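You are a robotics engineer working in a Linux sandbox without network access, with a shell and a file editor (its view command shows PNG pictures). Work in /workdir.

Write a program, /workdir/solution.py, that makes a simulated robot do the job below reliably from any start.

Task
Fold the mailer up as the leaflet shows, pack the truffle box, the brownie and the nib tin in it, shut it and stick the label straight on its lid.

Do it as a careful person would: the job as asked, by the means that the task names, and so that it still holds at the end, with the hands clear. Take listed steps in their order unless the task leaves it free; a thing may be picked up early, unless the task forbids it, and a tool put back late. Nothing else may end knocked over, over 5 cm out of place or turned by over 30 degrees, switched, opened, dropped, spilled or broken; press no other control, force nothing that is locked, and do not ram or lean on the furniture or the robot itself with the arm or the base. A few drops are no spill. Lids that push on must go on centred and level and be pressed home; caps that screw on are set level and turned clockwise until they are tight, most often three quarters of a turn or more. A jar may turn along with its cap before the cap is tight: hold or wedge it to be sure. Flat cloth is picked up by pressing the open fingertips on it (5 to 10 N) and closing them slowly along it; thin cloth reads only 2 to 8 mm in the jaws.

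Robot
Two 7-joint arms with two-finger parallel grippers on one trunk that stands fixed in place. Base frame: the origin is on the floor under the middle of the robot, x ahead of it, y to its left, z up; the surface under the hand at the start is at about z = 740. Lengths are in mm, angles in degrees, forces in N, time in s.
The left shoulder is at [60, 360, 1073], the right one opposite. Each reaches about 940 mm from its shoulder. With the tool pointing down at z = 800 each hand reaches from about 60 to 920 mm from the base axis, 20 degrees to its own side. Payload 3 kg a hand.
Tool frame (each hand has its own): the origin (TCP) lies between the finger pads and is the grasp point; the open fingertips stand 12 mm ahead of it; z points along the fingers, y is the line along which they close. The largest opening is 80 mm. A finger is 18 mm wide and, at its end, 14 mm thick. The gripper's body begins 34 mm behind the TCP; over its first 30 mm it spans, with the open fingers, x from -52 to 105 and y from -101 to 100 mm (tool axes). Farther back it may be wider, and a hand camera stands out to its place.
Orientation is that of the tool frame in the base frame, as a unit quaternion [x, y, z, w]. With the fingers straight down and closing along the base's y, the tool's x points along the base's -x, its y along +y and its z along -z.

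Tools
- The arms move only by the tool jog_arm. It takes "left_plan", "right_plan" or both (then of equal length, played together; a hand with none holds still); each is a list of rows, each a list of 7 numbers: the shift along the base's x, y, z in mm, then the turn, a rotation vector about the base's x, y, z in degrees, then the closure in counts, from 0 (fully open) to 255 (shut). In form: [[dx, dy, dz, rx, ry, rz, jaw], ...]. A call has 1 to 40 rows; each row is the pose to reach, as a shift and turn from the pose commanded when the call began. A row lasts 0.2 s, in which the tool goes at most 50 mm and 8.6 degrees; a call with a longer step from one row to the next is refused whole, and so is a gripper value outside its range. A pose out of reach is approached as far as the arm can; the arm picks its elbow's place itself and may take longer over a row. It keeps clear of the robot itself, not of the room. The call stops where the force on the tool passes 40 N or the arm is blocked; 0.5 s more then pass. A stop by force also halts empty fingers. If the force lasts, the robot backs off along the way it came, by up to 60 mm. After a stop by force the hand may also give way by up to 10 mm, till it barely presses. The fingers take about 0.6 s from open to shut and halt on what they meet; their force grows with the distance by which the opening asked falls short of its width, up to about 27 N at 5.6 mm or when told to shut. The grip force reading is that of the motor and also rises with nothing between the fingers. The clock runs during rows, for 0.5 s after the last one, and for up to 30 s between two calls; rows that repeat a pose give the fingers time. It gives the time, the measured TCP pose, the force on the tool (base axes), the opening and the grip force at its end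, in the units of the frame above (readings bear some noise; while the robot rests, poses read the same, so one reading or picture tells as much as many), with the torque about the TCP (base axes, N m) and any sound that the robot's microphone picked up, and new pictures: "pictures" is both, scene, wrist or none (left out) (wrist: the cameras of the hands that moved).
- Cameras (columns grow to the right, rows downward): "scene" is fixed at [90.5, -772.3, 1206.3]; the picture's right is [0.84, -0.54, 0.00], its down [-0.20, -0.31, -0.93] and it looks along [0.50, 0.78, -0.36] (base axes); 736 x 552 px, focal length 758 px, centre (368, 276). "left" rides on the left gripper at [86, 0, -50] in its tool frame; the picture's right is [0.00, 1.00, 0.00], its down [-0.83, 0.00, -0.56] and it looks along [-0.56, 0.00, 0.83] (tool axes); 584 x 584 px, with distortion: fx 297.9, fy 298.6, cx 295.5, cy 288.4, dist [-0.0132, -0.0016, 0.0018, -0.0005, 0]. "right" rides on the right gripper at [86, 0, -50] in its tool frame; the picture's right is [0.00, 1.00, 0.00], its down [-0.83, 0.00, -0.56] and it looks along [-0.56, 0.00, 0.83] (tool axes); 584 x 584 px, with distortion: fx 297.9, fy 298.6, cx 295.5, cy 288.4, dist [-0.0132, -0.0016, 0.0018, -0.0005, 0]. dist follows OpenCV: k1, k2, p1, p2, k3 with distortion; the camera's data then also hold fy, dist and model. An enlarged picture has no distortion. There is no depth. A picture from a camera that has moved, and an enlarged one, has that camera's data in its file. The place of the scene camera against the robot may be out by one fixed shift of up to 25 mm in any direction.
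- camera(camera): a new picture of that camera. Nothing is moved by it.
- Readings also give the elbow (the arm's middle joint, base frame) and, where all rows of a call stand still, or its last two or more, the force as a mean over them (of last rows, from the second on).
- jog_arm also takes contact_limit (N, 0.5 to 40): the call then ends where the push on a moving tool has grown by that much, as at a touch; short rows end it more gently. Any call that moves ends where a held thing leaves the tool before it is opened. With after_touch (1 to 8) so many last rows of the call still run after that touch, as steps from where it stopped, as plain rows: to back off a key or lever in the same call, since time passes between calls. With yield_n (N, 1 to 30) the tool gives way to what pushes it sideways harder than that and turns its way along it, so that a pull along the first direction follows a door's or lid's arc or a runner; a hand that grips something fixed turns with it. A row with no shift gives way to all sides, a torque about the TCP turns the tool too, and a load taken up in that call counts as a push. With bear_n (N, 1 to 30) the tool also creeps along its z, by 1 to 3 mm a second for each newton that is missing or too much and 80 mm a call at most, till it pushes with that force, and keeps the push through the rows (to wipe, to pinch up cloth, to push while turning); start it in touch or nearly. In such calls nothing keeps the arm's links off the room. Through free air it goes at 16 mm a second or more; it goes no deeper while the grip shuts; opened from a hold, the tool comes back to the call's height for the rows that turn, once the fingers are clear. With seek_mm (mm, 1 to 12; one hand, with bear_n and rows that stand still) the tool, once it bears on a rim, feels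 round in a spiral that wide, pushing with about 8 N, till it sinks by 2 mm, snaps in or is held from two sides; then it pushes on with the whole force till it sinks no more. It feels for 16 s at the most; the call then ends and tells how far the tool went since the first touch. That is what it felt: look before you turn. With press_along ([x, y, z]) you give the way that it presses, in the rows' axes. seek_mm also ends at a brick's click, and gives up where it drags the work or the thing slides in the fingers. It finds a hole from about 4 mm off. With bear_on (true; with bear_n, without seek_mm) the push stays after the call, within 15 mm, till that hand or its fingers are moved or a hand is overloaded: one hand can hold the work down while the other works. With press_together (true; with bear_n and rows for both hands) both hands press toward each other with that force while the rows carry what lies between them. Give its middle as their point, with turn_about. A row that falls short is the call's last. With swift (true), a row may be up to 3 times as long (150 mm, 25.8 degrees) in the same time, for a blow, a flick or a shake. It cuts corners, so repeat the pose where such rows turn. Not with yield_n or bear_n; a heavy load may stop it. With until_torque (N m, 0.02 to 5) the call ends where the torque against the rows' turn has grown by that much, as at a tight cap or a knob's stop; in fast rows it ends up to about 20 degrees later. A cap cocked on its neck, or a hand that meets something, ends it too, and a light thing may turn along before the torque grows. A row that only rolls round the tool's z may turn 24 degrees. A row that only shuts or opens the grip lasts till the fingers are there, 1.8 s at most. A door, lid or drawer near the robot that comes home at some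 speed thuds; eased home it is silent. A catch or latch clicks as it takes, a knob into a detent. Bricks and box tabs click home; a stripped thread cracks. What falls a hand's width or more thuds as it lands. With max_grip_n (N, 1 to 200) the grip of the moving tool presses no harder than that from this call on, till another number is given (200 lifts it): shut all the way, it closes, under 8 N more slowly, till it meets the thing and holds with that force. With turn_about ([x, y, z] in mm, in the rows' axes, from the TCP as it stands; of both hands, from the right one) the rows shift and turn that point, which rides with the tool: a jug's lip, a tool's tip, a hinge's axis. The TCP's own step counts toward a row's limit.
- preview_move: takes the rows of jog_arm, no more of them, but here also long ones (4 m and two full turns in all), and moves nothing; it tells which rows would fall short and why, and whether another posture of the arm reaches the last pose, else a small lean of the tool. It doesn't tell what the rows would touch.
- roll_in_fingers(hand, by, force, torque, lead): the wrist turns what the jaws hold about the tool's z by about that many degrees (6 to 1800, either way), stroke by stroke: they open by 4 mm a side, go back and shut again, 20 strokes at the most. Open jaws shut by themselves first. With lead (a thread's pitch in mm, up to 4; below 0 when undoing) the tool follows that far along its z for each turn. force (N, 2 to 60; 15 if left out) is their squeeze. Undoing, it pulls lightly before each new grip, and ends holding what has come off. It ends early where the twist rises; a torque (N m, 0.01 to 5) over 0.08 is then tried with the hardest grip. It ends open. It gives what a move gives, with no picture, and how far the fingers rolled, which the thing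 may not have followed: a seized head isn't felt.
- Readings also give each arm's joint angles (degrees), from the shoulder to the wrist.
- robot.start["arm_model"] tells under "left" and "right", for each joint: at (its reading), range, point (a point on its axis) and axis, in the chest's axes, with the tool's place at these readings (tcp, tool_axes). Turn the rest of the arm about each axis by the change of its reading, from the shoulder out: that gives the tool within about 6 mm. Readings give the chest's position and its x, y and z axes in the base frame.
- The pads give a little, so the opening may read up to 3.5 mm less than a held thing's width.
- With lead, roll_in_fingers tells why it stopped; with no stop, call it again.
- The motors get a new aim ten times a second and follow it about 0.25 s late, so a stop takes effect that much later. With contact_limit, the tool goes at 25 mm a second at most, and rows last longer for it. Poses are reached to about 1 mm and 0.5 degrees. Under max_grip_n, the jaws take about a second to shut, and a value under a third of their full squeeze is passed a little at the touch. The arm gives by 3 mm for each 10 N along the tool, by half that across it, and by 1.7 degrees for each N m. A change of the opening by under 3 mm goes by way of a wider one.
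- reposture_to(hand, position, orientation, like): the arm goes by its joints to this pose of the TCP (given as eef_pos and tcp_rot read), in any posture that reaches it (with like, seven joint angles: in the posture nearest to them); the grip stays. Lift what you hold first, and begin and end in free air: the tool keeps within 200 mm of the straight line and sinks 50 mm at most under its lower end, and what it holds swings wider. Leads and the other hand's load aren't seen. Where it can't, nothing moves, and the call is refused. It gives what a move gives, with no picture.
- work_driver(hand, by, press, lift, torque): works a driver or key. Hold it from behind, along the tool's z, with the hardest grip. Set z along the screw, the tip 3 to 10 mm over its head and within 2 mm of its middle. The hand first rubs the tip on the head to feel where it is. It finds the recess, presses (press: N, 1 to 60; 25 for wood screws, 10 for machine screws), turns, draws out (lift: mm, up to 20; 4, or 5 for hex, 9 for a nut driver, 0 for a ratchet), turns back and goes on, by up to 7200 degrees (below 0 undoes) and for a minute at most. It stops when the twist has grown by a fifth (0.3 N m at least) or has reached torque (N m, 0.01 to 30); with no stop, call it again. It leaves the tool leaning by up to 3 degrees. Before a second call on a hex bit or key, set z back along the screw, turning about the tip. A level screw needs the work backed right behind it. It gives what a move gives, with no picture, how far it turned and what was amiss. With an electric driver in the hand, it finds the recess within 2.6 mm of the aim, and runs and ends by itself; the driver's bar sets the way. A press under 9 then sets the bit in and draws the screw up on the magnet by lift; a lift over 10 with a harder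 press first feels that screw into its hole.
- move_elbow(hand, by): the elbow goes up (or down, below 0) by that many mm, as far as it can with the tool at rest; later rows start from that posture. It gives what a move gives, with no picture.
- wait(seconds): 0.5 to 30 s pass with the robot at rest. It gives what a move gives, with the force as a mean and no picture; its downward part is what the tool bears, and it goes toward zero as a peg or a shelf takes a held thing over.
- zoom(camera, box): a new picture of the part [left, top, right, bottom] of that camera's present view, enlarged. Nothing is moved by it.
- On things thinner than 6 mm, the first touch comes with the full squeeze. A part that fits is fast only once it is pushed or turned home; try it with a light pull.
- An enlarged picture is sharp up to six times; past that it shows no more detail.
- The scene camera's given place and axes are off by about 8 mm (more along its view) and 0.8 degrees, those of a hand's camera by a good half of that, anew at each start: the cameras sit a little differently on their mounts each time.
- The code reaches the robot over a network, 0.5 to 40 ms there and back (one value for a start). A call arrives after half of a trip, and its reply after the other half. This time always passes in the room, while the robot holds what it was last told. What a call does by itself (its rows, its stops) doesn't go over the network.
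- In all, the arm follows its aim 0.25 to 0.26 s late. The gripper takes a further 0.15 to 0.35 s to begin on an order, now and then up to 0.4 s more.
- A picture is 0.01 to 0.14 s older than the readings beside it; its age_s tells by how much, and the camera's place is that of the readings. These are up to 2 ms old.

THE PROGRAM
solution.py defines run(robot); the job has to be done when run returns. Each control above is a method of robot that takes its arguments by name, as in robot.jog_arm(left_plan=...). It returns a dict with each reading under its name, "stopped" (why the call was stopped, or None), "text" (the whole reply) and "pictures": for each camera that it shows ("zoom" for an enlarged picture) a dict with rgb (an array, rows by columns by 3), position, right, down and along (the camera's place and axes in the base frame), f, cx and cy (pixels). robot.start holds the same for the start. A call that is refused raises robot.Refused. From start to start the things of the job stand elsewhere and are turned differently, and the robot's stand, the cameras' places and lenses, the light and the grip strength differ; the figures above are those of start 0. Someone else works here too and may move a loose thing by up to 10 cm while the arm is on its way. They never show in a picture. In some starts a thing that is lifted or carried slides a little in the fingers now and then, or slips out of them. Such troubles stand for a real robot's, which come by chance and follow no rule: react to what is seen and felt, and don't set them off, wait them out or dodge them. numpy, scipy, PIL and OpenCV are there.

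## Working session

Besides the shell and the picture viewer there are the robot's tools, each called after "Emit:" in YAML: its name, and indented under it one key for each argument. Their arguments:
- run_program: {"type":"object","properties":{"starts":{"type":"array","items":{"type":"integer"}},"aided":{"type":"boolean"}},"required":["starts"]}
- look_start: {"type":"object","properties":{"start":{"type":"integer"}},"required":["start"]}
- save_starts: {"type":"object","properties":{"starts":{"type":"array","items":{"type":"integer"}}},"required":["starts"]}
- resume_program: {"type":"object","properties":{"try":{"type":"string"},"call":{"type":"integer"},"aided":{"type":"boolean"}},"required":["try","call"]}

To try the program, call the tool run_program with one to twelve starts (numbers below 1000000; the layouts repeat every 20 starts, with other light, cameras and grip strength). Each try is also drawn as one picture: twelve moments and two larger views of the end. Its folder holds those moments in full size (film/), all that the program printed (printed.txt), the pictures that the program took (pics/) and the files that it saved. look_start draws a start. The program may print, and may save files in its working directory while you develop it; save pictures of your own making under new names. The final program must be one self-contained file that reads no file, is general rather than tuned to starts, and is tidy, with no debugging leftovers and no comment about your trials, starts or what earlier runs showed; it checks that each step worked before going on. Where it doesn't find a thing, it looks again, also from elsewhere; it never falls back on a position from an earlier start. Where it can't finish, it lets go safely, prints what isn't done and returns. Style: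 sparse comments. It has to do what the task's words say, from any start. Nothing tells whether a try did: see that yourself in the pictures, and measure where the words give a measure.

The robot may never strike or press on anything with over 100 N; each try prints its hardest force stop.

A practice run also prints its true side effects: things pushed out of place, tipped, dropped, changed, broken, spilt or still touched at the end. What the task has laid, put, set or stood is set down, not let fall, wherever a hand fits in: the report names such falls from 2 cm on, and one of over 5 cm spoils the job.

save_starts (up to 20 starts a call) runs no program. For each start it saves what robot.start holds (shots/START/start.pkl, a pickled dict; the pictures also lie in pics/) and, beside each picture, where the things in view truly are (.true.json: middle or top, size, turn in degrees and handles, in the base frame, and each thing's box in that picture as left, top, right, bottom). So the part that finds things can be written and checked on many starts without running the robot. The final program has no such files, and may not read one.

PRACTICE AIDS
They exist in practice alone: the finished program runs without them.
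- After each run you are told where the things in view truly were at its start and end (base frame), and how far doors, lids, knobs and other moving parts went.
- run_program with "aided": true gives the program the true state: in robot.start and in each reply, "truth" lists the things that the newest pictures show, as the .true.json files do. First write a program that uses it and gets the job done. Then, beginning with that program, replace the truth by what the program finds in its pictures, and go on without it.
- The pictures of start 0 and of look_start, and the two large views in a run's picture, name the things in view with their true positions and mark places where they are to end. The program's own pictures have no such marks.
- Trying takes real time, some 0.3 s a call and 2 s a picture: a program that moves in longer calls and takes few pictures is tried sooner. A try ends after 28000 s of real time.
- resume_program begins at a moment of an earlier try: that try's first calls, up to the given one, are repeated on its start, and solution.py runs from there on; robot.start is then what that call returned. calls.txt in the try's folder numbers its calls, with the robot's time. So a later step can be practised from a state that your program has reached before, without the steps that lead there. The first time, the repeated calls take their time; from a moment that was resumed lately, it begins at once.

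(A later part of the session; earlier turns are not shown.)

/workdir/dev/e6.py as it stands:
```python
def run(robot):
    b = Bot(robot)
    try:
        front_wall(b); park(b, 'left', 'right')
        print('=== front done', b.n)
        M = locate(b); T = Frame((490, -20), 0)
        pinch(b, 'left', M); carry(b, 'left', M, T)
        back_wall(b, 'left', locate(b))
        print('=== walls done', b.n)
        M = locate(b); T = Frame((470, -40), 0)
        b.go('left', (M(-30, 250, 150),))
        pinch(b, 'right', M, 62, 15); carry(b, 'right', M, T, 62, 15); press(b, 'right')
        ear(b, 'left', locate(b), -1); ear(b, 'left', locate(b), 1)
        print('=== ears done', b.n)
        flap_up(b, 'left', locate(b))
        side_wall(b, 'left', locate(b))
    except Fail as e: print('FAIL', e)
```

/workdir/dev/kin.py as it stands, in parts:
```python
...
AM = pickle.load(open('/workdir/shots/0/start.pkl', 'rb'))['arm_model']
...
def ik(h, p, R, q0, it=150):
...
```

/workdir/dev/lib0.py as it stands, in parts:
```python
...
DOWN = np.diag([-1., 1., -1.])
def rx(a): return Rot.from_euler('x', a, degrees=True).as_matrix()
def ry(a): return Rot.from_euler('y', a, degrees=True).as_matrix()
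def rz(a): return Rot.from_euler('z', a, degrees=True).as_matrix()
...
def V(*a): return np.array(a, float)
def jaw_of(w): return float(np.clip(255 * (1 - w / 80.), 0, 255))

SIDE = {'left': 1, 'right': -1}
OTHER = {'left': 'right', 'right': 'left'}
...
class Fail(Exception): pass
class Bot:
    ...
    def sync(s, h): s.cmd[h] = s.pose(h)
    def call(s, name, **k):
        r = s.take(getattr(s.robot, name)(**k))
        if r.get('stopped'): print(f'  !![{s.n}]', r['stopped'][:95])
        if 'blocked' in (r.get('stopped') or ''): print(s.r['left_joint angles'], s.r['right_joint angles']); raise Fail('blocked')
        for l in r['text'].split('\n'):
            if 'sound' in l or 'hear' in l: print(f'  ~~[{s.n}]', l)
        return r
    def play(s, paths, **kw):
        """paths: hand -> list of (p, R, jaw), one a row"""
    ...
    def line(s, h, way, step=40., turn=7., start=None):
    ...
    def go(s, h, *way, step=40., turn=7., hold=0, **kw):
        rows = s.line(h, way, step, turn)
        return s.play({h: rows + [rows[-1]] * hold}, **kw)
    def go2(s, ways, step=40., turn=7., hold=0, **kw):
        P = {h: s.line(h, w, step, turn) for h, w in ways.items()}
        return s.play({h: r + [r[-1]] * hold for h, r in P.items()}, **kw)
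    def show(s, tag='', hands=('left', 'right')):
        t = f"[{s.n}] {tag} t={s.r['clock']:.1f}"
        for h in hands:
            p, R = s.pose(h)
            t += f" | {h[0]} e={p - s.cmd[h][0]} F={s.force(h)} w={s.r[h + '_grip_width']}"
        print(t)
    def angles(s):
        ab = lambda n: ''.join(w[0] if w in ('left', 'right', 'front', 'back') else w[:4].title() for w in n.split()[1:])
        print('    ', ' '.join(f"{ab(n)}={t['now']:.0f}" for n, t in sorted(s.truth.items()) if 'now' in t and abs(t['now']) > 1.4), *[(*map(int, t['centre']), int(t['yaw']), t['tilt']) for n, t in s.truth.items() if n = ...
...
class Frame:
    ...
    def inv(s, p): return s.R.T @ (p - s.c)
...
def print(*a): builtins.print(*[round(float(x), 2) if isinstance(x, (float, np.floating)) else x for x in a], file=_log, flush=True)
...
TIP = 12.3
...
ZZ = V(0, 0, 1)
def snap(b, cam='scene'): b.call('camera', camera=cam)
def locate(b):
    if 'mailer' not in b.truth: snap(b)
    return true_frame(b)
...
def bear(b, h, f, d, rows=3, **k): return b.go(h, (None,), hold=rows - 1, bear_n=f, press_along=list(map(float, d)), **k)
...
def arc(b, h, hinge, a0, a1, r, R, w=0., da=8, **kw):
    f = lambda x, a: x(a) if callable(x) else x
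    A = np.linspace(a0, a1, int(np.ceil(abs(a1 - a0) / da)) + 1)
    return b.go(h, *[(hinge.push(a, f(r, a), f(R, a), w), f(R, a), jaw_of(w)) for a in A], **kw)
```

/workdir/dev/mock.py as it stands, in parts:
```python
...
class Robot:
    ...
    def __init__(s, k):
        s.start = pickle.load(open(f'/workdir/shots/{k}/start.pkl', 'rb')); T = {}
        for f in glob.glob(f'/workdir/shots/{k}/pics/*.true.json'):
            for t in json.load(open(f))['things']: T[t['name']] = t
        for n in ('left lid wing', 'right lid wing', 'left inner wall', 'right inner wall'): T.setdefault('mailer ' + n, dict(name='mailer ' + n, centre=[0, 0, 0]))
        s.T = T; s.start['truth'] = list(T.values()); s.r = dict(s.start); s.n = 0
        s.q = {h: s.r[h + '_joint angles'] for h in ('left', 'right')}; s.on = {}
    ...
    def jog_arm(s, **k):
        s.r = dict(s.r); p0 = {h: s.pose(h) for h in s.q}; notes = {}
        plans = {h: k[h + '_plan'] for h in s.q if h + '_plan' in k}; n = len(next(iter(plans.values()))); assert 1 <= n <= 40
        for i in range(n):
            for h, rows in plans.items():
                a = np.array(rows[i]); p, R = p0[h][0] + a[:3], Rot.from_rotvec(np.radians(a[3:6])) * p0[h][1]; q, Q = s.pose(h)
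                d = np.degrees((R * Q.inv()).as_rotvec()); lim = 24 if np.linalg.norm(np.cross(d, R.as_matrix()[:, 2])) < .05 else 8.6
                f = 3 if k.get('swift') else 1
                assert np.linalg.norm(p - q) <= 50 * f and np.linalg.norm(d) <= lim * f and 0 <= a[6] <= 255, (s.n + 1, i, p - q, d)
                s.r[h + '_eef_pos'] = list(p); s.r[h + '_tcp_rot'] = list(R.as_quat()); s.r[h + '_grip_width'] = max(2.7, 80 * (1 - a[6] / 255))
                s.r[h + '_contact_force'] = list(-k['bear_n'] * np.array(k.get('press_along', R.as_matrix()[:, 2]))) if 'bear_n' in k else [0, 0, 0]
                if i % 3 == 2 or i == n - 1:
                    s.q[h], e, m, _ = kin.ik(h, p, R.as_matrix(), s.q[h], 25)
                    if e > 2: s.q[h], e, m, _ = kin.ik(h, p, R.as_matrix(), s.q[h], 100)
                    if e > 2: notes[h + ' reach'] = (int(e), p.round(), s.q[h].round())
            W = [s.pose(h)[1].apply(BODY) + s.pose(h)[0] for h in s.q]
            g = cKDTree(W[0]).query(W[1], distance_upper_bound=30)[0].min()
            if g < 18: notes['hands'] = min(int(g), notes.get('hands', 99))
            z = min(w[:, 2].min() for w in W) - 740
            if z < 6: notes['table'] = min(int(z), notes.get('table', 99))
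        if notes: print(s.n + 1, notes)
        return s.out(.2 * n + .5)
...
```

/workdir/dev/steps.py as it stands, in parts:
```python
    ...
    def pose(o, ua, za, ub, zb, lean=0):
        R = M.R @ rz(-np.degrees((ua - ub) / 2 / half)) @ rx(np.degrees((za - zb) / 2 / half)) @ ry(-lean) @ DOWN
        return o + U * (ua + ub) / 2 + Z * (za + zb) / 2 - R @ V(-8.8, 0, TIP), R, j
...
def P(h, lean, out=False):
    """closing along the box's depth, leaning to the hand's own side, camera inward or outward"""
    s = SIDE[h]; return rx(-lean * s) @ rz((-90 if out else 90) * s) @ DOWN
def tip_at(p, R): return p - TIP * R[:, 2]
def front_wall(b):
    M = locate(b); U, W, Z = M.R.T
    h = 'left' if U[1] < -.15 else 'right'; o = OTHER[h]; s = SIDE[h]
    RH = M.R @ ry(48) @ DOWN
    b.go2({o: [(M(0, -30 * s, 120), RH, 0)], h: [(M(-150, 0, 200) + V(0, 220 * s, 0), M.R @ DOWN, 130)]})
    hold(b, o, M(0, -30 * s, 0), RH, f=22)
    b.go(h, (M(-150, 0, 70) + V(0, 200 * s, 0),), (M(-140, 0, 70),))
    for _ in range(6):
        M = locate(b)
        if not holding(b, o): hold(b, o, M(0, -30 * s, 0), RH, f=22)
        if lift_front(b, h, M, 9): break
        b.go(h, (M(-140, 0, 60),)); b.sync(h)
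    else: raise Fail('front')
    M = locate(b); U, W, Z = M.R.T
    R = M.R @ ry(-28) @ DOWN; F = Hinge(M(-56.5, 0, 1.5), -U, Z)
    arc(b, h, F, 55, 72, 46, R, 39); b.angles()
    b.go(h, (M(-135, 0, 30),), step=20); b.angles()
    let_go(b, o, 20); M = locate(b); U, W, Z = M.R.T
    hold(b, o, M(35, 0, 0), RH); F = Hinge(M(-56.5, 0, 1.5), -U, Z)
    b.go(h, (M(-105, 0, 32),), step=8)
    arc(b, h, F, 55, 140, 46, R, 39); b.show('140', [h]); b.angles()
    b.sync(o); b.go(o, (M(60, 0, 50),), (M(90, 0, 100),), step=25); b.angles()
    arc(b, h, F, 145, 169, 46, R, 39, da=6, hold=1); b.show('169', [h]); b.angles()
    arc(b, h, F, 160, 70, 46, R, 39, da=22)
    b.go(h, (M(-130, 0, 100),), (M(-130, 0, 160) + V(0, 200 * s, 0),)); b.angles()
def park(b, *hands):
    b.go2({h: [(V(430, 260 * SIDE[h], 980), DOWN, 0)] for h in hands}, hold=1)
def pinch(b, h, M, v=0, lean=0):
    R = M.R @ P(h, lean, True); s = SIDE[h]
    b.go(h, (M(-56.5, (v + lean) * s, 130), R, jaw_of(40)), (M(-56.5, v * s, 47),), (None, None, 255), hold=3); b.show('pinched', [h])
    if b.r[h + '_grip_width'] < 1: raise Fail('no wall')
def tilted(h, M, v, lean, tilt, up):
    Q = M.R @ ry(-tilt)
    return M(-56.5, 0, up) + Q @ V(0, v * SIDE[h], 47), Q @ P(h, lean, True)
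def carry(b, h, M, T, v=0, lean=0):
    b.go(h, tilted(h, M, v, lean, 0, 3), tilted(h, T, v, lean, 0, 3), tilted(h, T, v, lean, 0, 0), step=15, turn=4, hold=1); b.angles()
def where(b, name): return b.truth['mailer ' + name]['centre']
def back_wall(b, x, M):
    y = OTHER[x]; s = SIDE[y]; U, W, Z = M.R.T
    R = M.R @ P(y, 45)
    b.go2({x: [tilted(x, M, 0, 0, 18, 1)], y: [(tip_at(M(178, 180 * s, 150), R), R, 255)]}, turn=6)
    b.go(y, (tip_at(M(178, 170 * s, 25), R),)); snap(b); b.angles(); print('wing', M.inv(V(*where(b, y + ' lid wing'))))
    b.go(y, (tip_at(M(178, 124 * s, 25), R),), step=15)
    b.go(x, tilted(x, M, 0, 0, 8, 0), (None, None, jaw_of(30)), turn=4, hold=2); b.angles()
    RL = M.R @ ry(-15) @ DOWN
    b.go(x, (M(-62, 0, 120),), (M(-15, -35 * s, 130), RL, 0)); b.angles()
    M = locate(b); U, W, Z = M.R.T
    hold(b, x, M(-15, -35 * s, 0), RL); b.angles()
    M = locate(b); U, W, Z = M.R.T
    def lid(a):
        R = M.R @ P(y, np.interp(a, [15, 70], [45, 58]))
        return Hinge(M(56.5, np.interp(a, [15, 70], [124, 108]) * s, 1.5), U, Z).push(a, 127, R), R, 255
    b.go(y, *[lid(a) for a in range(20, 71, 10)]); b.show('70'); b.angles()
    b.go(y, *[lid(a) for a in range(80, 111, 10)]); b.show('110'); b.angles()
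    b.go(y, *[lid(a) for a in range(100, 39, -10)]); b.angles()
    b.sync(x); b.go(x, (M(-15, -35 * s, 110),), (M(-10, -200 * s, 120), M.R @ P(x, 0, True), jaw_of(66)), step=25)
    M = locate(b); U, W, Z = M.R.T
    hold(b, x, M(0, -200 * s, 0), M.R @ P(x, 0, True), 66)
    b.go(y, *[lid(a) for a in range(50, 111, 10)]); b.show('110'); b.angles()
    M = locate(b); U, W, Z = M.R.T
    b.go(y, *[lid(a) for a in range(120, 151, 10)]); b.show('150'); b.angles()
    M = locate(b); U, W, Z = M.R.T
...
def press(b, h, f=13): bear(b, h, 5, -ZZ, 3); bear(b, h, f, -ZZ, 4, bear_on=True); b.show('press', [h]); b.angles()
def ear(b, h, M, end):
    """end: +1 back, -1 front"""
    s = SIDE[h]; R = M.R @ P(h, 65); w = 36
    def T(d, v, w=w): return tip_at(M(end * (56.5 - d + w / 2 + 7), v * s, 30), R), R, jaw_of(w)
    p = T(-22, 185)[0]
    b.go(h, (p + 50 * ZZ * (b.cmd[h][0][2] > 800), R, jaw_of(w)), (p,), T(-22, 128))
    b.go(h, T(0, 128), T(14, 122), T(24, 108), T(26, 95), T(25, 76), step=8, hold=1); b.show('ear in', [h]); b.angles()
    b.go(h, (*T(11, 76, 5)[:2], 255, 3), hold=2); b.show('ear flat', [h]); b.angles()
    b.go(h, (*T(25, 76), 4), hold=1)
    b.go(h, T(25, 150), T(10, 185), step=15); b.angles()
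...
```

View /tmp/m.png

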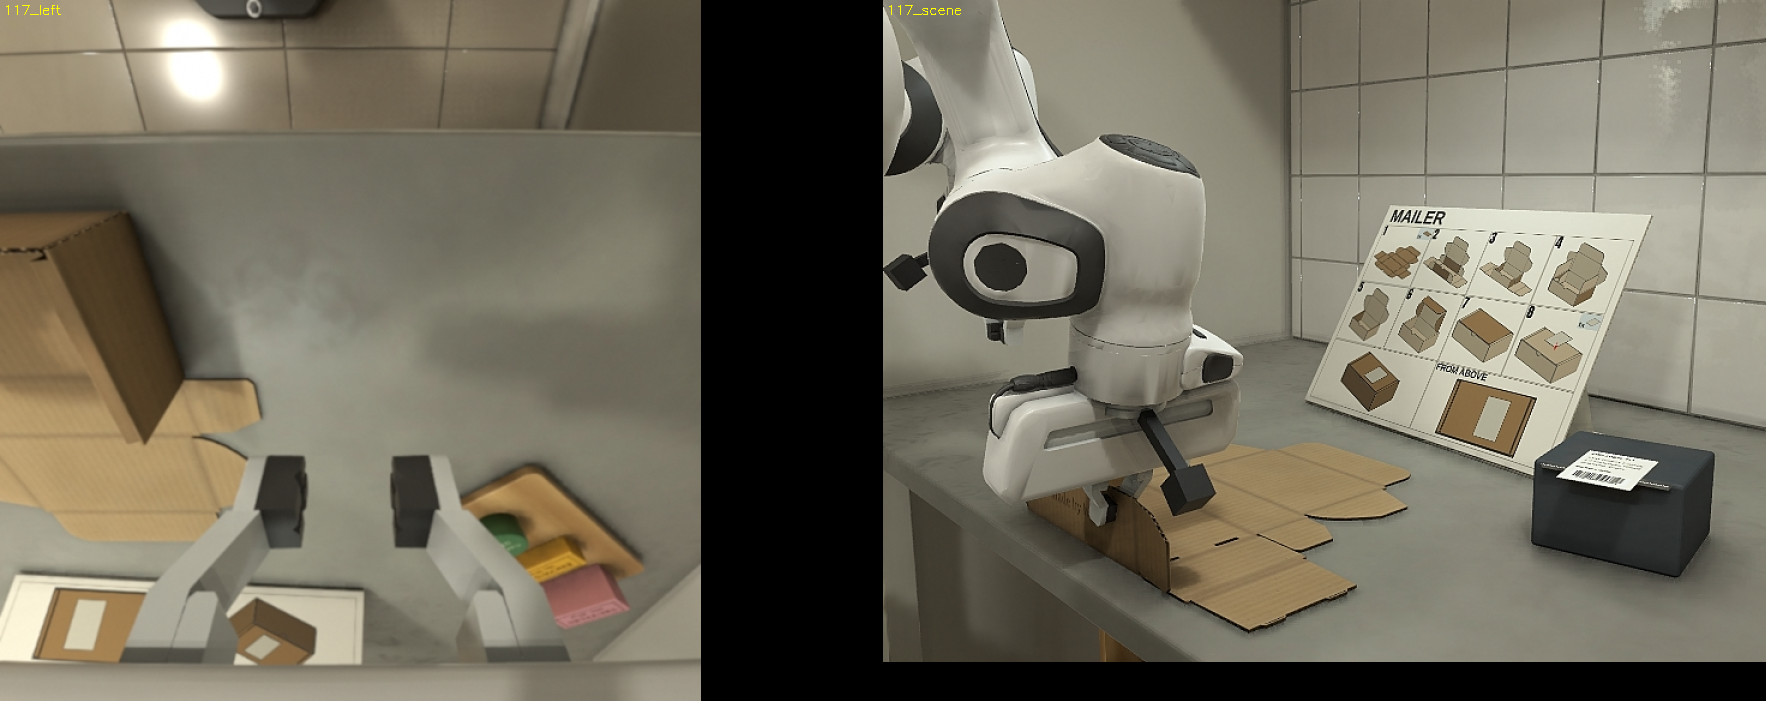

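```bash
cd /workdir/dev
python3 - <<'E'
s=open('lib0.py').read()
s=s.replace("if 'sound' in l or 'hear' in l: print(f'  ~~[{s.n}]', l)","if any(w in l for w in ('sound', 'hear', 'click', 'thud', 'microph')): print(f'  ~~[{s.n}]', l[:150])")
open('lib0.py','w').write(s)
s=open('steps.py').read()
s=s.replace("""b.sync(o); b.go(o, (M(60, 0, 50),), (M(90, 0, 100),), step=25); b.angles()
    arc(b, h, F, 145, 169, 46, R, 39, da=6, hold=1); b.show('169', [h]); b.angles()
    arc(b, h, F, 160, 70, 46, R, 39, da=22)
""","""b.sync(o); b.go(o, (M(42, 0, 29),), (M(95, 0, 35),), (M(110, 0, 90),), step=25); b.angles()
    Rf = lambda a: M.R @ ry(np.interp(a, [140, 165], [-28, -16])) @ DOWN
    arc(b, h, F, 145, 170, 46, Rf, 39, da=6, hold=1); b.show('169', [h]); b.angles()
    arc(b, h, F, 160, 70, 46, Rf(170), 39, da=22)
""")
s=s.replace("""    b.go2({x: [tilted(x, M, 0, 0, 18, 1)], y: [(tip_at(M(178, 180 * s, 150), R), R, 255)]}, turn=6)
    b.go(y, (tip_at(M(178, 170 * s, 25), R),)); snap(b); b.angles(); print('wing', M.inv(V(*where(b, y + ' lid wing'))))
    b.go(y, (tip_at(M(178, 124 * s, 25), R),), step=15)
    b.go(x, tilted(x, M, 0, 0, 8, 0), (None, None, jaw_of(30)), turn=4, hold=2); b.angles()
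""","""    def raised(a):
        p, Q = tilted(x, M, 0, 0, -a, 337 * np.sin(np.radians(a)))
        return p + 337 * (1 - np.cos(np.radians(a))) * U, Q
    b.go2({x: [raised(a) for a in range(4, 33, 4)], y: [(tip_at(M(190, 200 * s, 130), R), R, 255)]}, turn=6)
    b.go(y, (tip_at(M(190, 170 * s, 16), R),)); snap(b); b.angles(); print('wing', M.inv(V(*where(b, y + ' lid wing'))))
    b.go(y, (tip_at(M(190, 126 * s, 16), R),), step=15)
    b.go(x, *[raised(a) for a in range(28, 7, -4)], tilted(x, M, 0, 0, 5, 3), (None, None, jaw_of(30)), step=25, turn=4, hold=2); b.angles()
""")
s=s.replace("""b.show('70'); b.angles()
""","""b.show('70'); b.angles(); need(b, 'back wall', 45)
""")
s=s.replace("def where(b","""def need(b, name, a):
    if b.truth.get('mailer ' + name, {}).get('now', 999) < a: raise Fail(name)
def where(b""")
i=s.index("def ear(b"); 
s=s[:i]+'''def squeeze(b, h, T, R, lead, keep=False):
    """T(d, r): fingertip d ahead of the wall and r out along the flap"""
    def K(d, r, w=36): return tip_at(T(d - w / 2 - 7, r), R), R, jaw_of(w)
    b.go(h, *lead, K(-22, 90), K(-22, 33))
    b.go(h, K(0, 33), K(14, 27), K(24, 13), K(26, 0), K(25, -19), step=8, hold=1); b.show('in', [h]); b.angles()
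    b.go(h, (*K(11, -19, 5)[:2], 255, 3), hold=2); b.show('flat', [h]); b.angles()
    def out():
        b.go(h, (*K(25, -19), 4), hold=1)
        b.go(h, K(25, 55), K(10, 90), step=15); b.angles()
    if keep: return out
    out()
def ear(b, h, M, end):
    s = SIDE[h]; R = M.R @ P(h, 65)
    lead = [(tip_at(M(end * 100, 190 * s, 90), R), R, jaw_of(36))] * int(b.cmd[h][0][2] > 800)
    squeeze(b, h, lambda d, r: M(end * (56.5 - d), (94.7 + r) * s, 30), R, lead)
def flap_up(b, h, M):
    s = SIDE[h]; o = OTHER[h]; R = M.R @ P(h, 45); j = jaw_of(36)
    T = lambda v, z: (tip_at(M(0, v * s, z), R), R, j)
    b.go(h, T(200, 70), T(255, 70), T(255, 22)); b.sync(o)
    b.go(o, tilted(o, M, 62, 15, 4, 58), step=15, hold=1); b.angles(); print('flap', M.inv(V(*where(b, h + ' inner wall'))))
    b.go(h, T(215, 22), step=15)
    b.play({o: b.line(o, [tilted(o, M, 62, 15, 0, 6)], 10), h: b.line(h, [T(205, 22)], 2)}); b.angles()
    press(b, o); M = locate(b)
    at = lambda a, r: T(98 + r * np.cos(np.radians(a)) + 6 * np.sin(np.radians(a)), r * np.sin(np.radians(a)))
    b.go(h, *[at(a, 108) for a in range(24, 91, 11)]); b.show('up', [h]); b.angles(); need(b, h + ' outer wall', 60)
    b.go(h, T(85, 106), T(68, 98), T(58, 84), step=12, hold=1); b.show('over', [h]); b.angles()
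    b.go(h, T(68, 100), T(100, 115), T(150, 115), T(215, 130)); b.angles()
def side_wall(b, h, M):
    s = SIDE[h]; U, W, Z = M.R.T; R = M.R @ DOWN; w = 48; u = -6
    T = lambda v, z, j=jaw_of(w): (M(u, (v + 38) * s, z + TIP), R, j)
    b.go(h, T(215, 130), T(205, 80))
    b.go(h, T(170, 80), T(135, 88), T(100, 100), step=12)
    roll = lambda g: (98.5 - 48 * np.sin(np.radians(g)), 66 + 40 * np.cos(np.radians(g)))
    b.go(h, *[T(*roll(g)) for g in range(15, 91, 15)], step=12); b.show('over', [h]); b.angles()
    b.go(h, T(43, 50), T(43, 23), step=8); b.show('down', [h]); b.angles()
    for o in (34, 22, 12, 0):
        b.go(h, (M(u, (min(104, 98 + o / 2) - o / 2 if o > 12 else 94.7) * s, 23 + TIP), R, jaw_of(o)), hold=2)
    b.show('shut', [h]); b.angles()
    b.go(h, (None, None, jaw_of(24)), hold=3); b.angles()
    b.go(h, (M(u, 95 * s, 85),), (M(u, 95 * s, 85), None, 255), (M(u, 95 * s, 82),), hold=1); b.angles()
    for f in (5, 12, 22): bear(b, h, f, -ZZ, 4); print('home', f, M.inv(b.pose(h)[0])); b.angles()
    b.go(h, (M(u, 95 * s, 120),), (M(-20, 200 * s, 150),), pictures='wrist'); b.angles()
def side(b, h, T):
    o = OTHER[h]; M = locate(b)
    b.go(h, (M(-30, 250 * SIDE[h], 150),))
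    pinch(b, o, M, 62, 15); carry(b, o, M, T, 62, 15); press(b, o)
    ear(b, h, locate(b), -1); ear(b, h, locate(b), 1)
    flap_up(b, h, locate(b)); side_wall(b, h, locate(b))
    b.sync(o); b.go(o, (None, None, jaw_of(30)), hold=2); b.go(o, (b.cmd[o][0] + 70 * ZZ,)); b.angles()
def pack(b, name, width, v, grip):
    h = 'left'; t = b.truth[name]; c = V(*t['centre'][:2], 752 + grip + TIP); R = rz((t['yaw']) % 180 - 90) @ DOWN
    b.go(h, (V(*b.cmd[h][0][:2], 900),), (V(*c[:2], 880), R, jaw_of(width + 24)), (c + 25 * ZZ,), (c, None, None, 12))
    b.go(h, (None, None, 255), hold=4, max_grip_n=14); b.go(h, (V(*c[:2], 880),)); b.call('wait', seconds=1); print(name, b.r['left_mean force'], b.r['left_grip_width'])
    M = locate(b); z = max(22, grip + 4) + TIP
    b.go(h, (M(-20, 200, 140),), (M(-10, v, 125), M.R @ DOWN), (M(0, v, 100),), (M(0, v, z + 10), None, None, 20), (M(0, v, z), None, None, 5), hold=1); b.show('set', [h])
    b.go(h, (None, None, jaw_of(width + 7)), hold=3, max_grip_n=200); b.go(h, (M(0, v, 100),), (M(-15, v, 140),), step=25); print(name, M.inv(V(*b.truth[name]['centre']))); b.angles()
def rim_hold(b, h, M):
    s = SIDE[h]; R = M.R @ P(h, 78); low = lambda v, z: M(0, v * s, z) - R @ V(-8.8, 0, TIP)
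    b.go(h, (low(175, 110), R, jaw_of(60)), (low(110, 78),), (low(95.5, 70), None, None, 10))
    bear(b, h, 5, -ZZ, 4); bear(b, h, 14, -ZZ, 4, bear_on=True); b.show('rim', [h])
def rim_leave(b, h, M):
    b.sync(h); b.go(h, (b.cmd[h][0] + M.R @ V(0, 10 * SIDE[h], 12),), (b.cmd[h][0] + M.R @ V(0, 80 * SIDE[h], 40),), step=20)
def wing(b, h, M, keep=False):
    return squeeze(b, h, lambda d, r: M(56.5 - d, (87 + r) * SIDE[h], 110), M.R @ P(h, 78), [], keep)
def shut(b):
    M = locate(b)
    b.go2({h: [(M(-20, 230 * SIDE[h], 150), M.R @ P(h, 30)), (M(0, 200 * SIDE[h], 130), M.R @ P(h, 78))] for h in SIDE})
    rim_hold(b, 'left', M); wing(b, 'right', locate(b))
    rim_hold(b, 'right', locate(b)); rim_leave(b, 'left', M); out = wing(b, 'left', locate(b), True)
    press(b, 'left', 10); rim_leave(b, 'right', M); M = locate(b); R = M.R @ P('right', 0, True)
    squeeze(b, 'right', lambda d, r: M(56.5 - d, -15, 172 + r), R, [(M(30, -220, 220), M.R @ P('right', 20)), (M(90, -180, 270), R)])
    b.sync('left'); out(); print('=== flaps done', b.n)
    rim_hold(b, 'left', locate(b)); M = locate(b); h = 'right'
    e = lambda a: V(-np.sin(np.radians(a)), 0, np.cos(np.radians(a)))
    def vee(lam, t, lean, r1=36, r2=None, w=None):
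        H = V(56.5, -15, 62.5); C = H + 109.5 * e(lam); y = e(90 + lean); n2 = e(lam - 90)
        if r2 is None:
            p1 = C + r1 * e(lam + t) + 1.5 * e(lam + t - 90); w = ((p1 - C) @ n2 - 1.5) / (y @ n2)
        else: p1 = H + r2 * e(lam) + 1.5 * n2 + w * y
        Q = ry(-lean) @ P(h, 0, True); p = p1 - w / 2 * y - TIP * Q[:, 2]
        return M(*p), M.R @ Q, jaw_of(w)
    p = vee(0, 113, 0)[0]
    b.go(h, (p + 50 * ZZ, None, jaw_of(52)), (p + 15 * ZZ,), (p, None, None, 5), vee(0, 113, 0)); b.show('vee', [h]); b.angles()
    path = lambda l: vee(l, 113, np.interp(l, [20, 66], [0, 18]), np.interp(l, [30, 70], [36, 30]))
    for L in ((5, 10, 15, 20, 25, 30), (35, 40, 45, 50, 55, 58), (61, 64, 67, 70, 73)):
        b.go(h, *[path(l) for l in L], hold=1, pictures='scene'); b.show(f'lid {L[-1]}', [h]); b.angles()
    b.go(h, *[vee(l, 0, 18, r2=62, w=74) for l in (73, 73, 73, 77, 81, 85, 88, 90)], hold=1); b.show('down', [h]); b.angles()
    b.go(h, (b.cmd[h][0] + 50 * ZZ,), step=8, pictures='scene'); b.angles()
    b.go(h, (M(-40, -15, 125), R, 255), (M(-40, -15, 82), None, None, 10))
    for f in (5, 12): bear(b, h, f, -ZZ, 4); print('lid', f, M.inv(b.pose(h)[0])); b.angles()
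    b.go(h, (M(-40, -15, 150),), step=10); rim_leave(b, 'left', M); b.angles(); b.call('wait', seconds=5); snap(b); b.angles()
'''
open('steps.py','w').write(s)
open('e6.py','w').write('''def label_test(b):
    h = 'right'; t = b.truth['label']; L = Frame(t['centre'], t['yaw'] + 90); print(t)
    b.go(h, (L(20, 0, 190), L.R @ DOWN), pictures='wrist'); b.call('zoom', camera=h, box=[170, 120, 420, 370])
    R = L.R @ ry(-15) @ DOWN
    b.go(h, (L(-70, 0, 125), R), pictures='wrist'); b.call('zoom', camera='scene', box=[500, 300, 736, 480])
    R = L.R @ P(h, 70)
    b.go(h, (L(-70, -120, 140),), (L(-30, -90, 70), R), pictures='wrist')
    R = L.R @ rx(58) @ DOWN
    b.go(h, (L(-60, -120, 150), L.R @ rx(30) @ DOWN), (L(-31, -70, 90), R, jaw_of(24)), (L(-31, -45, 78),), pictures='wrist')
    b.go(h, (L(-31, -20, 77),), step=5, pictures='both'); b.show('at')
    b.go(h, (None, None, 255), hold=4, pictures='both'); b.show('shut'); print(b.truth['label'])
    b.go(h, (L(-70, -20, 82),), step=5, pictures='both'); b.show('pull'); print(b.truth['label'])
    b.go(h, (L(-110, -20, 100),), step=8, pictures='both'); b.show('pull'); print(b.truth['label'])
    b.go(h, (L(-130, -20, 150),), pictures='both'); b.call('wait', seconds=2); snap(b); print(b.truth['label'])
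    b.go(h, (None, None, 0), hold=5, pictures='both'); print(b.truth['label'])
def run(robot):
    b = Bot(robot)
    try:
        if locate(b).c[0] < 480: return label_test(b)
        front_wall(b); park(b, 'left', 'right')
        print('=== front done', b.n)
        M = locate(b); T = Frame((490, -20), 0)
        pinch(b, 'left', M); carry(b, 'left', M, T)
        back_wall(b, 'left', locate(b))
        print('=== walls done', b.n); need(b, 'back wall', 70)
        side(b, 'left', Frame((480, -40), 0)); print('=== left done', b.n)
        side(b, 'right', Frame((480, 20), 0)); print('=== right done', b.n)
        park(b, 'right')
        pack(b, 'brownie', 34, 3, 7); pack(b, 'truffle box', 40, 49, 19); pack(b, 'nib tin', 45, -45, 10); print('=== packed', b.n)
        shut(b)
    except Fail as e: print('FAIL', e)
''')
E
cat lib0.py steps.py e6.py > ../solution.py; sed -i "s/def need(b, name, a):/def need(b, name, a):\n    if hasattr(b.robot, 'q'): return/" steps.py;  cat lib0.py steps.py e6.py > ../solution.py; python3 mock.py 19 18
```

```text
--- start 19
23 {'hands': 12}
24 {'left reach': (18, array([612.,   1., 830.]), array([ 24.,  84.,  15.,  19.,   4., 122.,  27.]))}
28 {'left reach': (265, array([430., 260., 980.]), array([ -9.,  98.,  -5.,   7.,  76., 172.,  71.]))}
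29 {'left reach': (188, array([447.,  18., 787.]), array([ 23.,  98.,  -8.,   7.,  38., 158., -28.]))}
30 {'left reach': (175, array([434., -20., 787.]), array([ 30.,  98.,  -8.,   7.,  33., 157., -21.]))}
31 {'left reach': (187, array([510., -20., 958.]), array([ 28.,  98.,  -3.,   7.,  45., 154., -25.]))}
35 {'left reach': (181, array([429., -20., 790.]), array([ 32.,  98.,  -8.,   7.,  28., 160., -24.]))}
36 {'left reach': (208, array([475.,  15., 870.]), array([ 26.,  98.,  -9.,   7.,  26., 164.,  61.]))}
37 {'left reach': (211, array([475.,  15., 761.]), array([ 30.,  98.,  -8.,   7.,  13., 161.,  52.]))}
38 {'left reach': (193, array([475.,  15., 761.]), array([ 37.,  98.,  -5.,   7.,  -4., 161.,  39.]))}
39 {'left reach': (181, array([475.,  15., 761.]), array([ 42.,  98.,  -3.,   7., -15., 160.,  30.]))}
40 {'left reach': (163, array([475.,  15., 761.]), array([ 51.,  98.,   2.,   7., -34., 154.,  17.]))}
44 {'left reach': (222, array([480., 180., 860.]), array([  48.,   98.,    8.,    7.,  -57.,  164., -106.]))}
45 {'left reach': (260, array([490., 180., 759.]), array([  48.,   98.,    9.,    7.,  -50.,  159., -101.]))}
46 {'left reach': (252, array([490., 180., 759.]), array([  47.,   98.,    8.,    7.,  -49.,  160., -100.]))}
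47 {'left reach': (250, array([490., 180., 759.]), array([  46.,   98.,    8.,    7.,  -48.,  160., -100.]))}
48 {'left reach': (249, array([490., 180., 759.]), array([ 46.,  98.,   8.,   7., -48., 160., -99.]))}
51 {'left reach': (103, array([523.,  53., 793.]), array([ 19.,  98.,  -1.,   7.,  46., 147., -30.]))}
52 {'left reach': (147, array([506.,  53., 770.]), array([ 15.,  98.,  -4.,   7.,  51., 145., -27.]))}
53 {'left reach': (220, array([490., 180., 820.]), array([ -1.,  98.,  -8.,   7.,  52., 162., -32.]))}
54 {'left reach': (256, array([490., 180., 759.]), array([ -2.,  98.,  -9.,   7.,  49., 160., -34.]))}
55 {'left reach': (250, array([490., 180., 759.]), array([ -1.,  98.,  -8.,   7.,  48., 160., -35.]))}
56 {'left reach': (249, array([490., 180., 759.]), array([ -1.,  98.,  -8.,   7.,  48., 160., -35.]))}
59 {'left reach': (198, array([490., 180., 869.]), array([  1.,  98.,  -8.,   7.,  53., 165., -30.]))}
60 {'left reach': (231, array([460., 230., 890.]), array([ -6.,  98.,  -7.,   7.,  62., 168., -28.]))}
65 {'left reach': (531, array([376.,  99., 775.]), array([ -7.,  98.,   0.,   7.,  88., 100., 118.]))}
66 {'left reach': (463, array([424.,  47., 775.]), array([ -1.,  98.,  -2.,   7.,  84.,  98., 118.]))}
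67 {'left reach': (459, array([425.,  47., 775.]), array([ -1.,  98.,  -2.,   7.,  84.,  98., 118.]))}
68 {'left reach': (459, array([424.,  47., 775.]), array([ -1.,  98.,  -2.,   7.,  84.,  98., 118.]))}
69 {'left reach': (467, array([408., 156., 775.]), array([ -3.,  98.,  -1.,   7.,  87., 101., 118.]))}
70 {'left reach': (307, array([584.,  99., 775.]), array([ -4.,  98.,  -3.,   7.,  80., 101., 118.]))}
71 {'left reach': (345, array([536.,  47., 775.]), array([ -1.,  98.,  -3.,   7.,  80.,  98., 118.]))}
72 {'left reach': (344, array([535.,  47., 775.]), array([ -0.,  98.,  -3.,   7.,  80.,  99., 118.]))}
73 {'left reach': (343, array([536.,  47., 775.]), array([ -0.,  98.,  -3.,   7.,  80.,  98., 118.]))}
74 {'left reach': (328, array([552., 156., 775.]), array([ -6.,  98.,  -1.,   7.,  84., 104., 118.]))}
75 {'left reach': (404, array([480., 224., 771.]), array([-16.,  98.,  -1.,   7.,  86., 117., 118.]))}
77 {'left reach': (415, array([480., 184., 771.]), array([-15.,  98.,  -1.,   7.,  85., 114., 118.]))}
78 {'left reach': (411, array([480., 174., 771.]), array([-13.,  98.,  -2.,   7.,  85., 113., 118.]))}
81 {'left reach': (404, array([480.,  73., 857.]), array([ -7.,  98.,  -3.,   7.,  83., 107., 118.]))}
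82 {'left reach': (410, array([480.,  27., 833.]), array([ -5.,  98.,  -4.,   7.,  81., 106., 118.]))}
83 {'left reach': (367, array([480., 184., 879.]), array([ -9.,  98.,  -1.,   7.,  86., 112., 118.]))}
84 {'left reach': (253, array([474., 203., 832.]), array([ -6.,  98.,  -8.,   7.,  60., 163.,  61.]))}
85 {'left reach': (199, array([474.,  98., 852.]), array([ 10.,  98.,  -9.,   7.,  50., 161.,  67.]))}
86 {'left reach': (184, array([474.,  48., 818.]), array([ 18.,  98.,  -9.,   7.,  42., 159.,  66.])), 'hands': 17}
87 {'hands': 3, 'left reach': (184, array([474.,  41., 775.]), array([ 21.,  98.,  -8.,   7.,  34., 158.,  62.]))}
88 {'hands': 9, 'left reach': (181, array([474.,  47., 775.]), array([ 21.,  98.,  -7.,   7.,  34., 158.,  60.]))}
89 {'hands': 15, 'left reach': (181, array([474.,  53., 775.]), array([ 21.,  98.,  -7.,   7.,  33., 159.,  60.]))}
90 {'hands': 17, 'left reach': (181, array([474.,  55., 775.]), array([ 21.,  98.,  -7.,   7.,  33., 159.,  60.]))}
91 {'hands': 17, 'left reach': (181, array([474.,  55., 775.]), array([ 21.,  98.,  -7.,   7.,  33., 159.,  60.]))}
92 {'hands': 17, 'left reach': (181, array([474.,  55., 775.]), array([ 21.,  98.,  -7.,   7.,  33., 159.,  60.]))}
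93 {'left reach': (163, array([474.,  55., 822.]), array([ 21.,  98.,  -7.,   7.,  36., 161.,  62.]))}
94 {'left reach': (166, array([474.,  55., 822.]), array([ 20.,  98.,  -7.,   7.,  38., 161.,  63.]))}
95 {'left reach': (168, array([474.,  55., 822.]), array([ 20.,  98.,  -7.,   7.,  38., 161.,  63.]))}
96 {'left reach': (169, array([474.,  55., 822.]), array([ 20.,  98.,  -8.,   7.,  38., 161.,  63.]))}
97 {'left reach': (203, array([460., 160., 890.]), array([  5.,  98.,  -7.,   7.,  57., 167.,  67.]))}
101 {'left reach': (235, array([424.,  22., 787.]), array([ 17.,  98.,  -6.,   7.,  58., 150., -10.]))}
102 {'left reach': (267, array([424.,  82., 787.]), array([ 10.,  98.,  -5.,   7.,  63., 153., -12.]))}
103 {'left reach': (270, array([424.,  82., 787.]), array([  9.,  98.,  -5.,   7.,  64., 153., -12.]))}
104 {'left reach': (272, array([424.,  82., 787.]), array([  9.,  98.,  -5.,   7.,  64., 153., -12.]))}
116 {'left reach': (251, array([420.,  82., 845.]), array([ 10.,  98.,  -5.,   7.,  66., 155.,  -9.]))}
118 {'left reach': (273, array([424.,  82., 793.]), array([  8.,  98.,  -5.,   7.,  65., 152., -12.]))}
119 {'left reach': (271, array([424.,  82., 793.]), array([  9.,  98.,  -5.,   7.,  65., 153., -12.]))}
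120 {'left reach': (270, array([424.,  82., 793.]), array([  9.,  98.,  -5.,   7.,  64., 153., -12.]))}
126 {'hands': 17}
127 {'hands': 3}
128 {'hands': 9}
129 {'hands': 15}
130 {'hands': 17}
131 {'hands': 17}
132 {'hands': 17}
138 {'left reach': (270, array([424.,  82., 793.]), array([  9.,  98.,  -5.,   7.,  64., 153., -12.]))}
139 {'left reach': (232, array([424.,  82., 863.]), array([ 11.,  98.,  -4.,   7.,  67., 156.,  -8.]))}
141 {'left reach': (160, array([765., 377., 771.]), array([ -2.,  98.,  -1.,   7.,   1., 122., -43.]))}
142 {'left reach': (159, array([765., 377., 771.]), array([ -1.,  98.,  -0.,   7.,   0., 122., -43.]))}
143 {'left reach': (259, array([765., 377., 880.]), array([ -1.,  98.,  -0.,   7.,   0., 136., -43.]))}Traceback (most recent call last):
  File "/workdir/dev/mock.py", line 56, in <module>
    print('--- start', k); G['run'](r); print(r.n, 'calls', round(r.r['clock']), 's', [l.strip() for l in open('log.txt') if '===' in l or 'FAIL' in l])
                           ~~~~~~~~^^^
  File "solution.py", line 400, in run
    pack(b, 'brownie', 34, 3, 7); pack(b, 'truffle box', 40, 49, 19); pack(b, 'nib tin', 45, -45, 10); print('=== packed', b.n)
    ~~~~^^^^^^^^^^^^^^^^^^^^^^^^
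  File "solution.py", line 333, in pack
    b.go(h, (None, None, 255), hold=4, max_grip_n=14); b.go(h, (V(*c[:2], 880),)); b.call('wait', seconds=1); print(name, b.r['left_mean force'], b.r['left_grip_width'])
                                                                                                                          ~~~^^^^^^^^^^^^^^^^^^^
KeyError: 'left_mean force'
```

```bash
cd /workdir/dev; python3 - <<'E'
s=open('mock.py').read()
s=s.replace("if e > 2: s.q[h], e, m, _ = kin.ik(h, p, R.as_matrix(), s.q[h], 100)","if e > 2: s.q[h], e, m, _ = kin.ik(h, p, R.as_matrix(), [*kin.AM[h]['at'][:6], s.q[h][6]], 80)")
s=s.replace("notes[h + ' reach'] = (int(e), p.round(), s.q[h].round())","notes[h[0] + ' reach'] = f'{e:.0f} {p.round()} {s.q[h].round()}'")
s=s.replace("s.r = dict(s.start); s.n = 0","s.r = dict(s.start); s.r['left_mean force'] = s.r['right_mean force'] = [0, 0, 0]; s.n = 0")
open('mock.py','w').write(s)
s=open('steps.py').read()
s=s.replace("(M(95, 0, 35),), (M(110, 0, 90),), step=25)","(M(70, -25 * s, 32),), (M(70, -120 * s, 50),), (M(30, -200 * s, 110), M.R @ ry(30) @ DOWN), step=25)")
open('steps.py','w').write(s)
E
cat lib0.py steps.py e6.py > ../solution.py; python3 mock.py 19 18 | grep -v "{'hands': 1[0-9]}" | head -40
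```

```text
--- start 19
87 {'hands': 3}
88 {'hands': 9}
127 {'hands': 3}
128 {'hands': 9}
204 calls 387 s ['=== front done 28', '=== walls done 59', '=== left done 99', '=== right done 139', '=== packed 161', '=== flaps done 188']
--- start 18
14 calls 25 s []
```

Emit:
run_program:
  starts: [19,18]
  aided: true

```text
start 19: the program ran to its end; ended at 422 s after 204 calls; force stops 8, the hardest at 44 N; side effects: post box front is still touched; picture: runs/034_start19/film.png
truly, at the start (base frame, mm): mailer middle [503.0, 12.0, 741.0], turned -96.0 degrees; truffle box middle [825.0, 437.0, 770.0], turned -135.0 degrees; mailer inside top [507.0, 11.0, 743.0], turned -96.0 degrees; brownie middle [765.0, 377.0, 761.0], turned -132.0 degrees; nib tin middle [706.0, 319.0, 763.0], turned -45.0 degrees; label middle [711.0, -360.0, 815.0], turned -76.0 degrees; mailer right outer wall middle [489.0, -116.0, 741.0], turned to -0.0 degrees (shut 90.0, open 0.0); mailer right wall top middle [485.0, -150.0, 741.0], turned to 0.0 degrees (shut 90.0, open 0.0); mailer right front ear middle [405.0, -98.0, 741.0], turned to -0.0 degrees (shut 90.0, open 0.0); mailer right back ear middle [575.0, -117.0, 741.0], turned to 0.0 degrees (shut 90.0, open 0.0); mailer right inner wall middle [481.0, -183.0, 741.0], turned to 0.0 degrees (shut 90.0, open 0.0); mailer front wall middle [417.0, 21.0, 741.0], turned to 0.0 degrees (shut 90.0, open 0.0); mailer back wall middle [590.0, 2.0, 741.0], turned to -0.0 degrees (shut 90.0, open 0.0); mailer left inner wall middle [524.0, 207.0, 741.0], turned to 0.0 degrees (shut 90.0, open 0.0); mailer left wall top middle [521.0, 174.0, 741.0], turned to 0.0 degrees (shut 90.0, open 0.0); mailer right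 lid wing middle [663.0, -116.0, 741.0], turned to 0.0 degrees (shut 90.0, open 0.0)
truly, at the end (base frame, mm): mailer middle [489.0, -16.0, 814.0], turned -98.0 degrees; truffle box middle [505.0, 60.0, 793.0], turned -97.0 degrees; mailer inside top [493.0, -16.0, 815.0], turned -98.0 degrees; brownie middle [765.0, 377.0, 761.0], turned -132.0 degrees; nib tin middle [499.0, 20.0, 807.0], turned -93.0 degrees; label middle [711.0, -360.0, 815.0], turned -76.0 degrees; mailer front wall middle [435.0, 8.0, 843.0], turned to 86.6 degrees (shut 90.0, open 0.0); mailer right front ear middle [448.0, -78.0, 888.0], turned to 89.5 degrees (shut 90.0, open 0.0); mailer right wall top middle [484.0, -70.0, 913.0], turned to 88.3 degrees (shut 90.0, open 0.0); mailer right inner wall middle [481.0, -80.0, 885.0], turned to 91.0 degrees (shut 90.0, open 0.0); mailer left inner wall middle [511.0, 115.0, 804.0], turned to 63.7 degrees (shut 90.0, open 0.0); mailer right outer wall middle [480.0, -87.0, 888.0], turned to 89.5 degrees (shut 90.0, open 0.0); mailer left wall top middle [512.0, 131.0, 776.0], turned to 54.6 degrees (shut 90.0, open 0.0); mailer left front ear middle [472.0, 90.0, 794.0], turned to 80.2 degrees (shut 90.0, open 0.0); mailer left outer wall middle [506.0, 100.0, 770.0], turned to 35.4 degrees (shut 90.0, open 0.0); mailer back wall middle [575.0, -30.0, 810.0], turned to 0.8 degrees (shut 90.0, open 0.0)
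truly, parts that move: mailer right outer wall turns from 90 (shut) to 0 (open) degrees: -0 at the start, -0 to 90.5 on the way, 89.5 at the end; mailer right wall top turns from 90 (shut) to 0 (open) degrees: 0 at the start, -0.1 to 100 on the way, 88.3 at the end; mailer right front ear turns from 90 (shut) to 0 (open) degrees: -0 at the start, -6.3 to 172 on the way, 89.5 at the end; mailer right back ear turns from 90 (shut) to 0 (open) degrees: 0 at the start, 0 to 0.3 on the way, 0.3 at the end; mailer right inner wall turns from 90 (shut) to 0 (open) degrees: 0 at the start, -0.1 to 106.2 on the way, 91 at the end; mailer front wall turns from 90 (shut) to 0 (open) degrees: 0 at the start, 0 to 138.5 on the way, 86.6 at the end; mailer back wall turns from 90 (shut) to 0 (open) degrees: -0 at the start, -0 to 6.7 on the way, 0.8 at the end; mailer left inner wall turns from 90 (shut) to 0 (open) degrees: 0 at the start, 0 to 110 on the way, 63.7 at the end

start 18: the program ran to its end; ended at 27 s after 14 calls; force stops 0; side effects: post label is still touched; picture: runs/034_start18/film.png
truly, at the start (base frame, mm): mailer middle [458.0, 42.0, 741.0], turned -80.0 degrees; truffle box middle [732.0, 464.0, 770.0], turned -151.0 degrees; mailer inside top [462.0, 42.0, 743.0], turned -80.0 degrees; brownie middle [658.0, 422.0, 761.0], turned -148.0 degrees; nib tin middle [586.0, 382.0, 763.0], turned -61.0 degrees; label middle [666.0, -279.0, 815.0], turned -103.0 degrees; mailer right outer wall middle [480.0, -85.0, 741.0], turned to -0.0 degrees (shut 90.0, open 0.0); mailer right wall top middle [486.0, -119.0, 741.0], turned to 0.0 degrees (shut 90.0, open 0.0); mailer right inner wall middle [492.0, -151.0, 741.0], turned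 to 0.0 degrees (shut 90.0, open 0.0); mailer right back ear middle [563.0, -61.0, 741.0], turned to 0.0 degrees (shut 90.0, open 0.0); mailer right front ear middle [394.0, -91.0, 741.0], turned to -0.0 degrees (shut 90.0, open 0.0); mailer front wall middle [372.0, 26.0, 741.0], turned to 0.0 degrees (shut 90.0, open 0.0); mailer back wall middle [543.0, 57.0, 741.0], turned to -0.0 degrees (shut 90.0, open 0.0); mailer right lid wing middle [647.0, -36.0, 741.0], turned to 0.0 degrees (shut 90.0, open 0.0); mailer lid middle [627.0, 72.0, 741.0], turned to -0.0 degrees (shut 90.0, open 0.0); mailer left inner wall middle [423.0, 235.0, 741.0], turned to 0.0 degrees (shut 90.0, open 0.0)
truly, at the end (base frame, mm): mailer middle [458.0, 42.0, 741.0], turned -80.0 degrees; truffle box middle [732.0, 464.0, 770.0], turned -151.0 degrees; mailer inside top [462.0, 42.0, 743.0], turned -80.0 degrees; brownie middle [658.0, 422.0, 761.0], turned -148.0 degrees; nib tin middle [586.0, 382.0, 763.0], turned -61.0 degrees; label middle [565.0, -279.0, 842.0], turned -103.0 degrees; mailer right inner wall middle [492.0, -151.0, 741.0], turned to 0.0 degrees (shut 90.0, open 0.0); label feeder middle [708.0, -289.0, 777.0], turned -103.0 degrees; mailer right wall top middle [486.0, -119.0, 741.0], turned to 0.0 degrees (shut 90.0, open 0.0); mailer right outer wall middle [480.0, -85.0, 741.0], turned to -0.0 degrees (shut 90.0, open 0.0); mailer right back ear middle [563.0, -61.0, 741.0], turned to 0.0 degrees (shut 90.0, open 0.0); mailer right front ear middle [394.0, -91.0, 741.0], turned to -0.0 degrees (shut 90.0, open 0.0); mailer right lid wing middle [647.0, -36.0, 741.0], turned to 0.0 degrees (shut 90.0, open 0.0); mailer back wall middle [543.0, 57.0, 741.0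], turned to -0.0 degrees (shut 90.0, open 0.0); mailer left inner wall middle [423.0, 235.0, 741.0], turned to 0.0 degrees (shut 90.0, open 0.0); mailer front wall middle [372.0, 26.0, 741.0], turned to 0.0 degrees (shut 90.0, open 0.0)
truly, parts that move: mailer right outer wall turns from 90 (shut) to 0 (open) degrees: -0 at the start, -0 to -0 on the way, -0 at the end; mailer right wall top turns from 90 (shut) to 0 (open) degrees: 0 at the start, 0 to 0 on the way, 0 at the end; mailer right inner wall turns from 90 (shut) to 0 (open) degrees: 0 at the start, 0 to 0 on the way, 0 at the end; mailer right back ear turns from 90 (shut) to 0 (open) degrees: 0 at the start, 0 to 0 on the way, 0 at the end; mailer right front ear turns from 90 (shut) to 0 (open) degrees: -0 at the start, -0 to -0 on the way, -0 at the end; mailer front wall turns from 90 (shut) to 0 (open) degrees: 0 at the start, 0 to 0 on the way, 0 at the end; mailer back wall turns from 90 (shut) to 0 (open) degrees: -0 at the start, -0 to -0 on the way, -0 at the end; mailer right lid wing turns from 90 (shut) to 0 (open) degrees: 0 at the start, 0 to 0 on the way, 0 at the end
```

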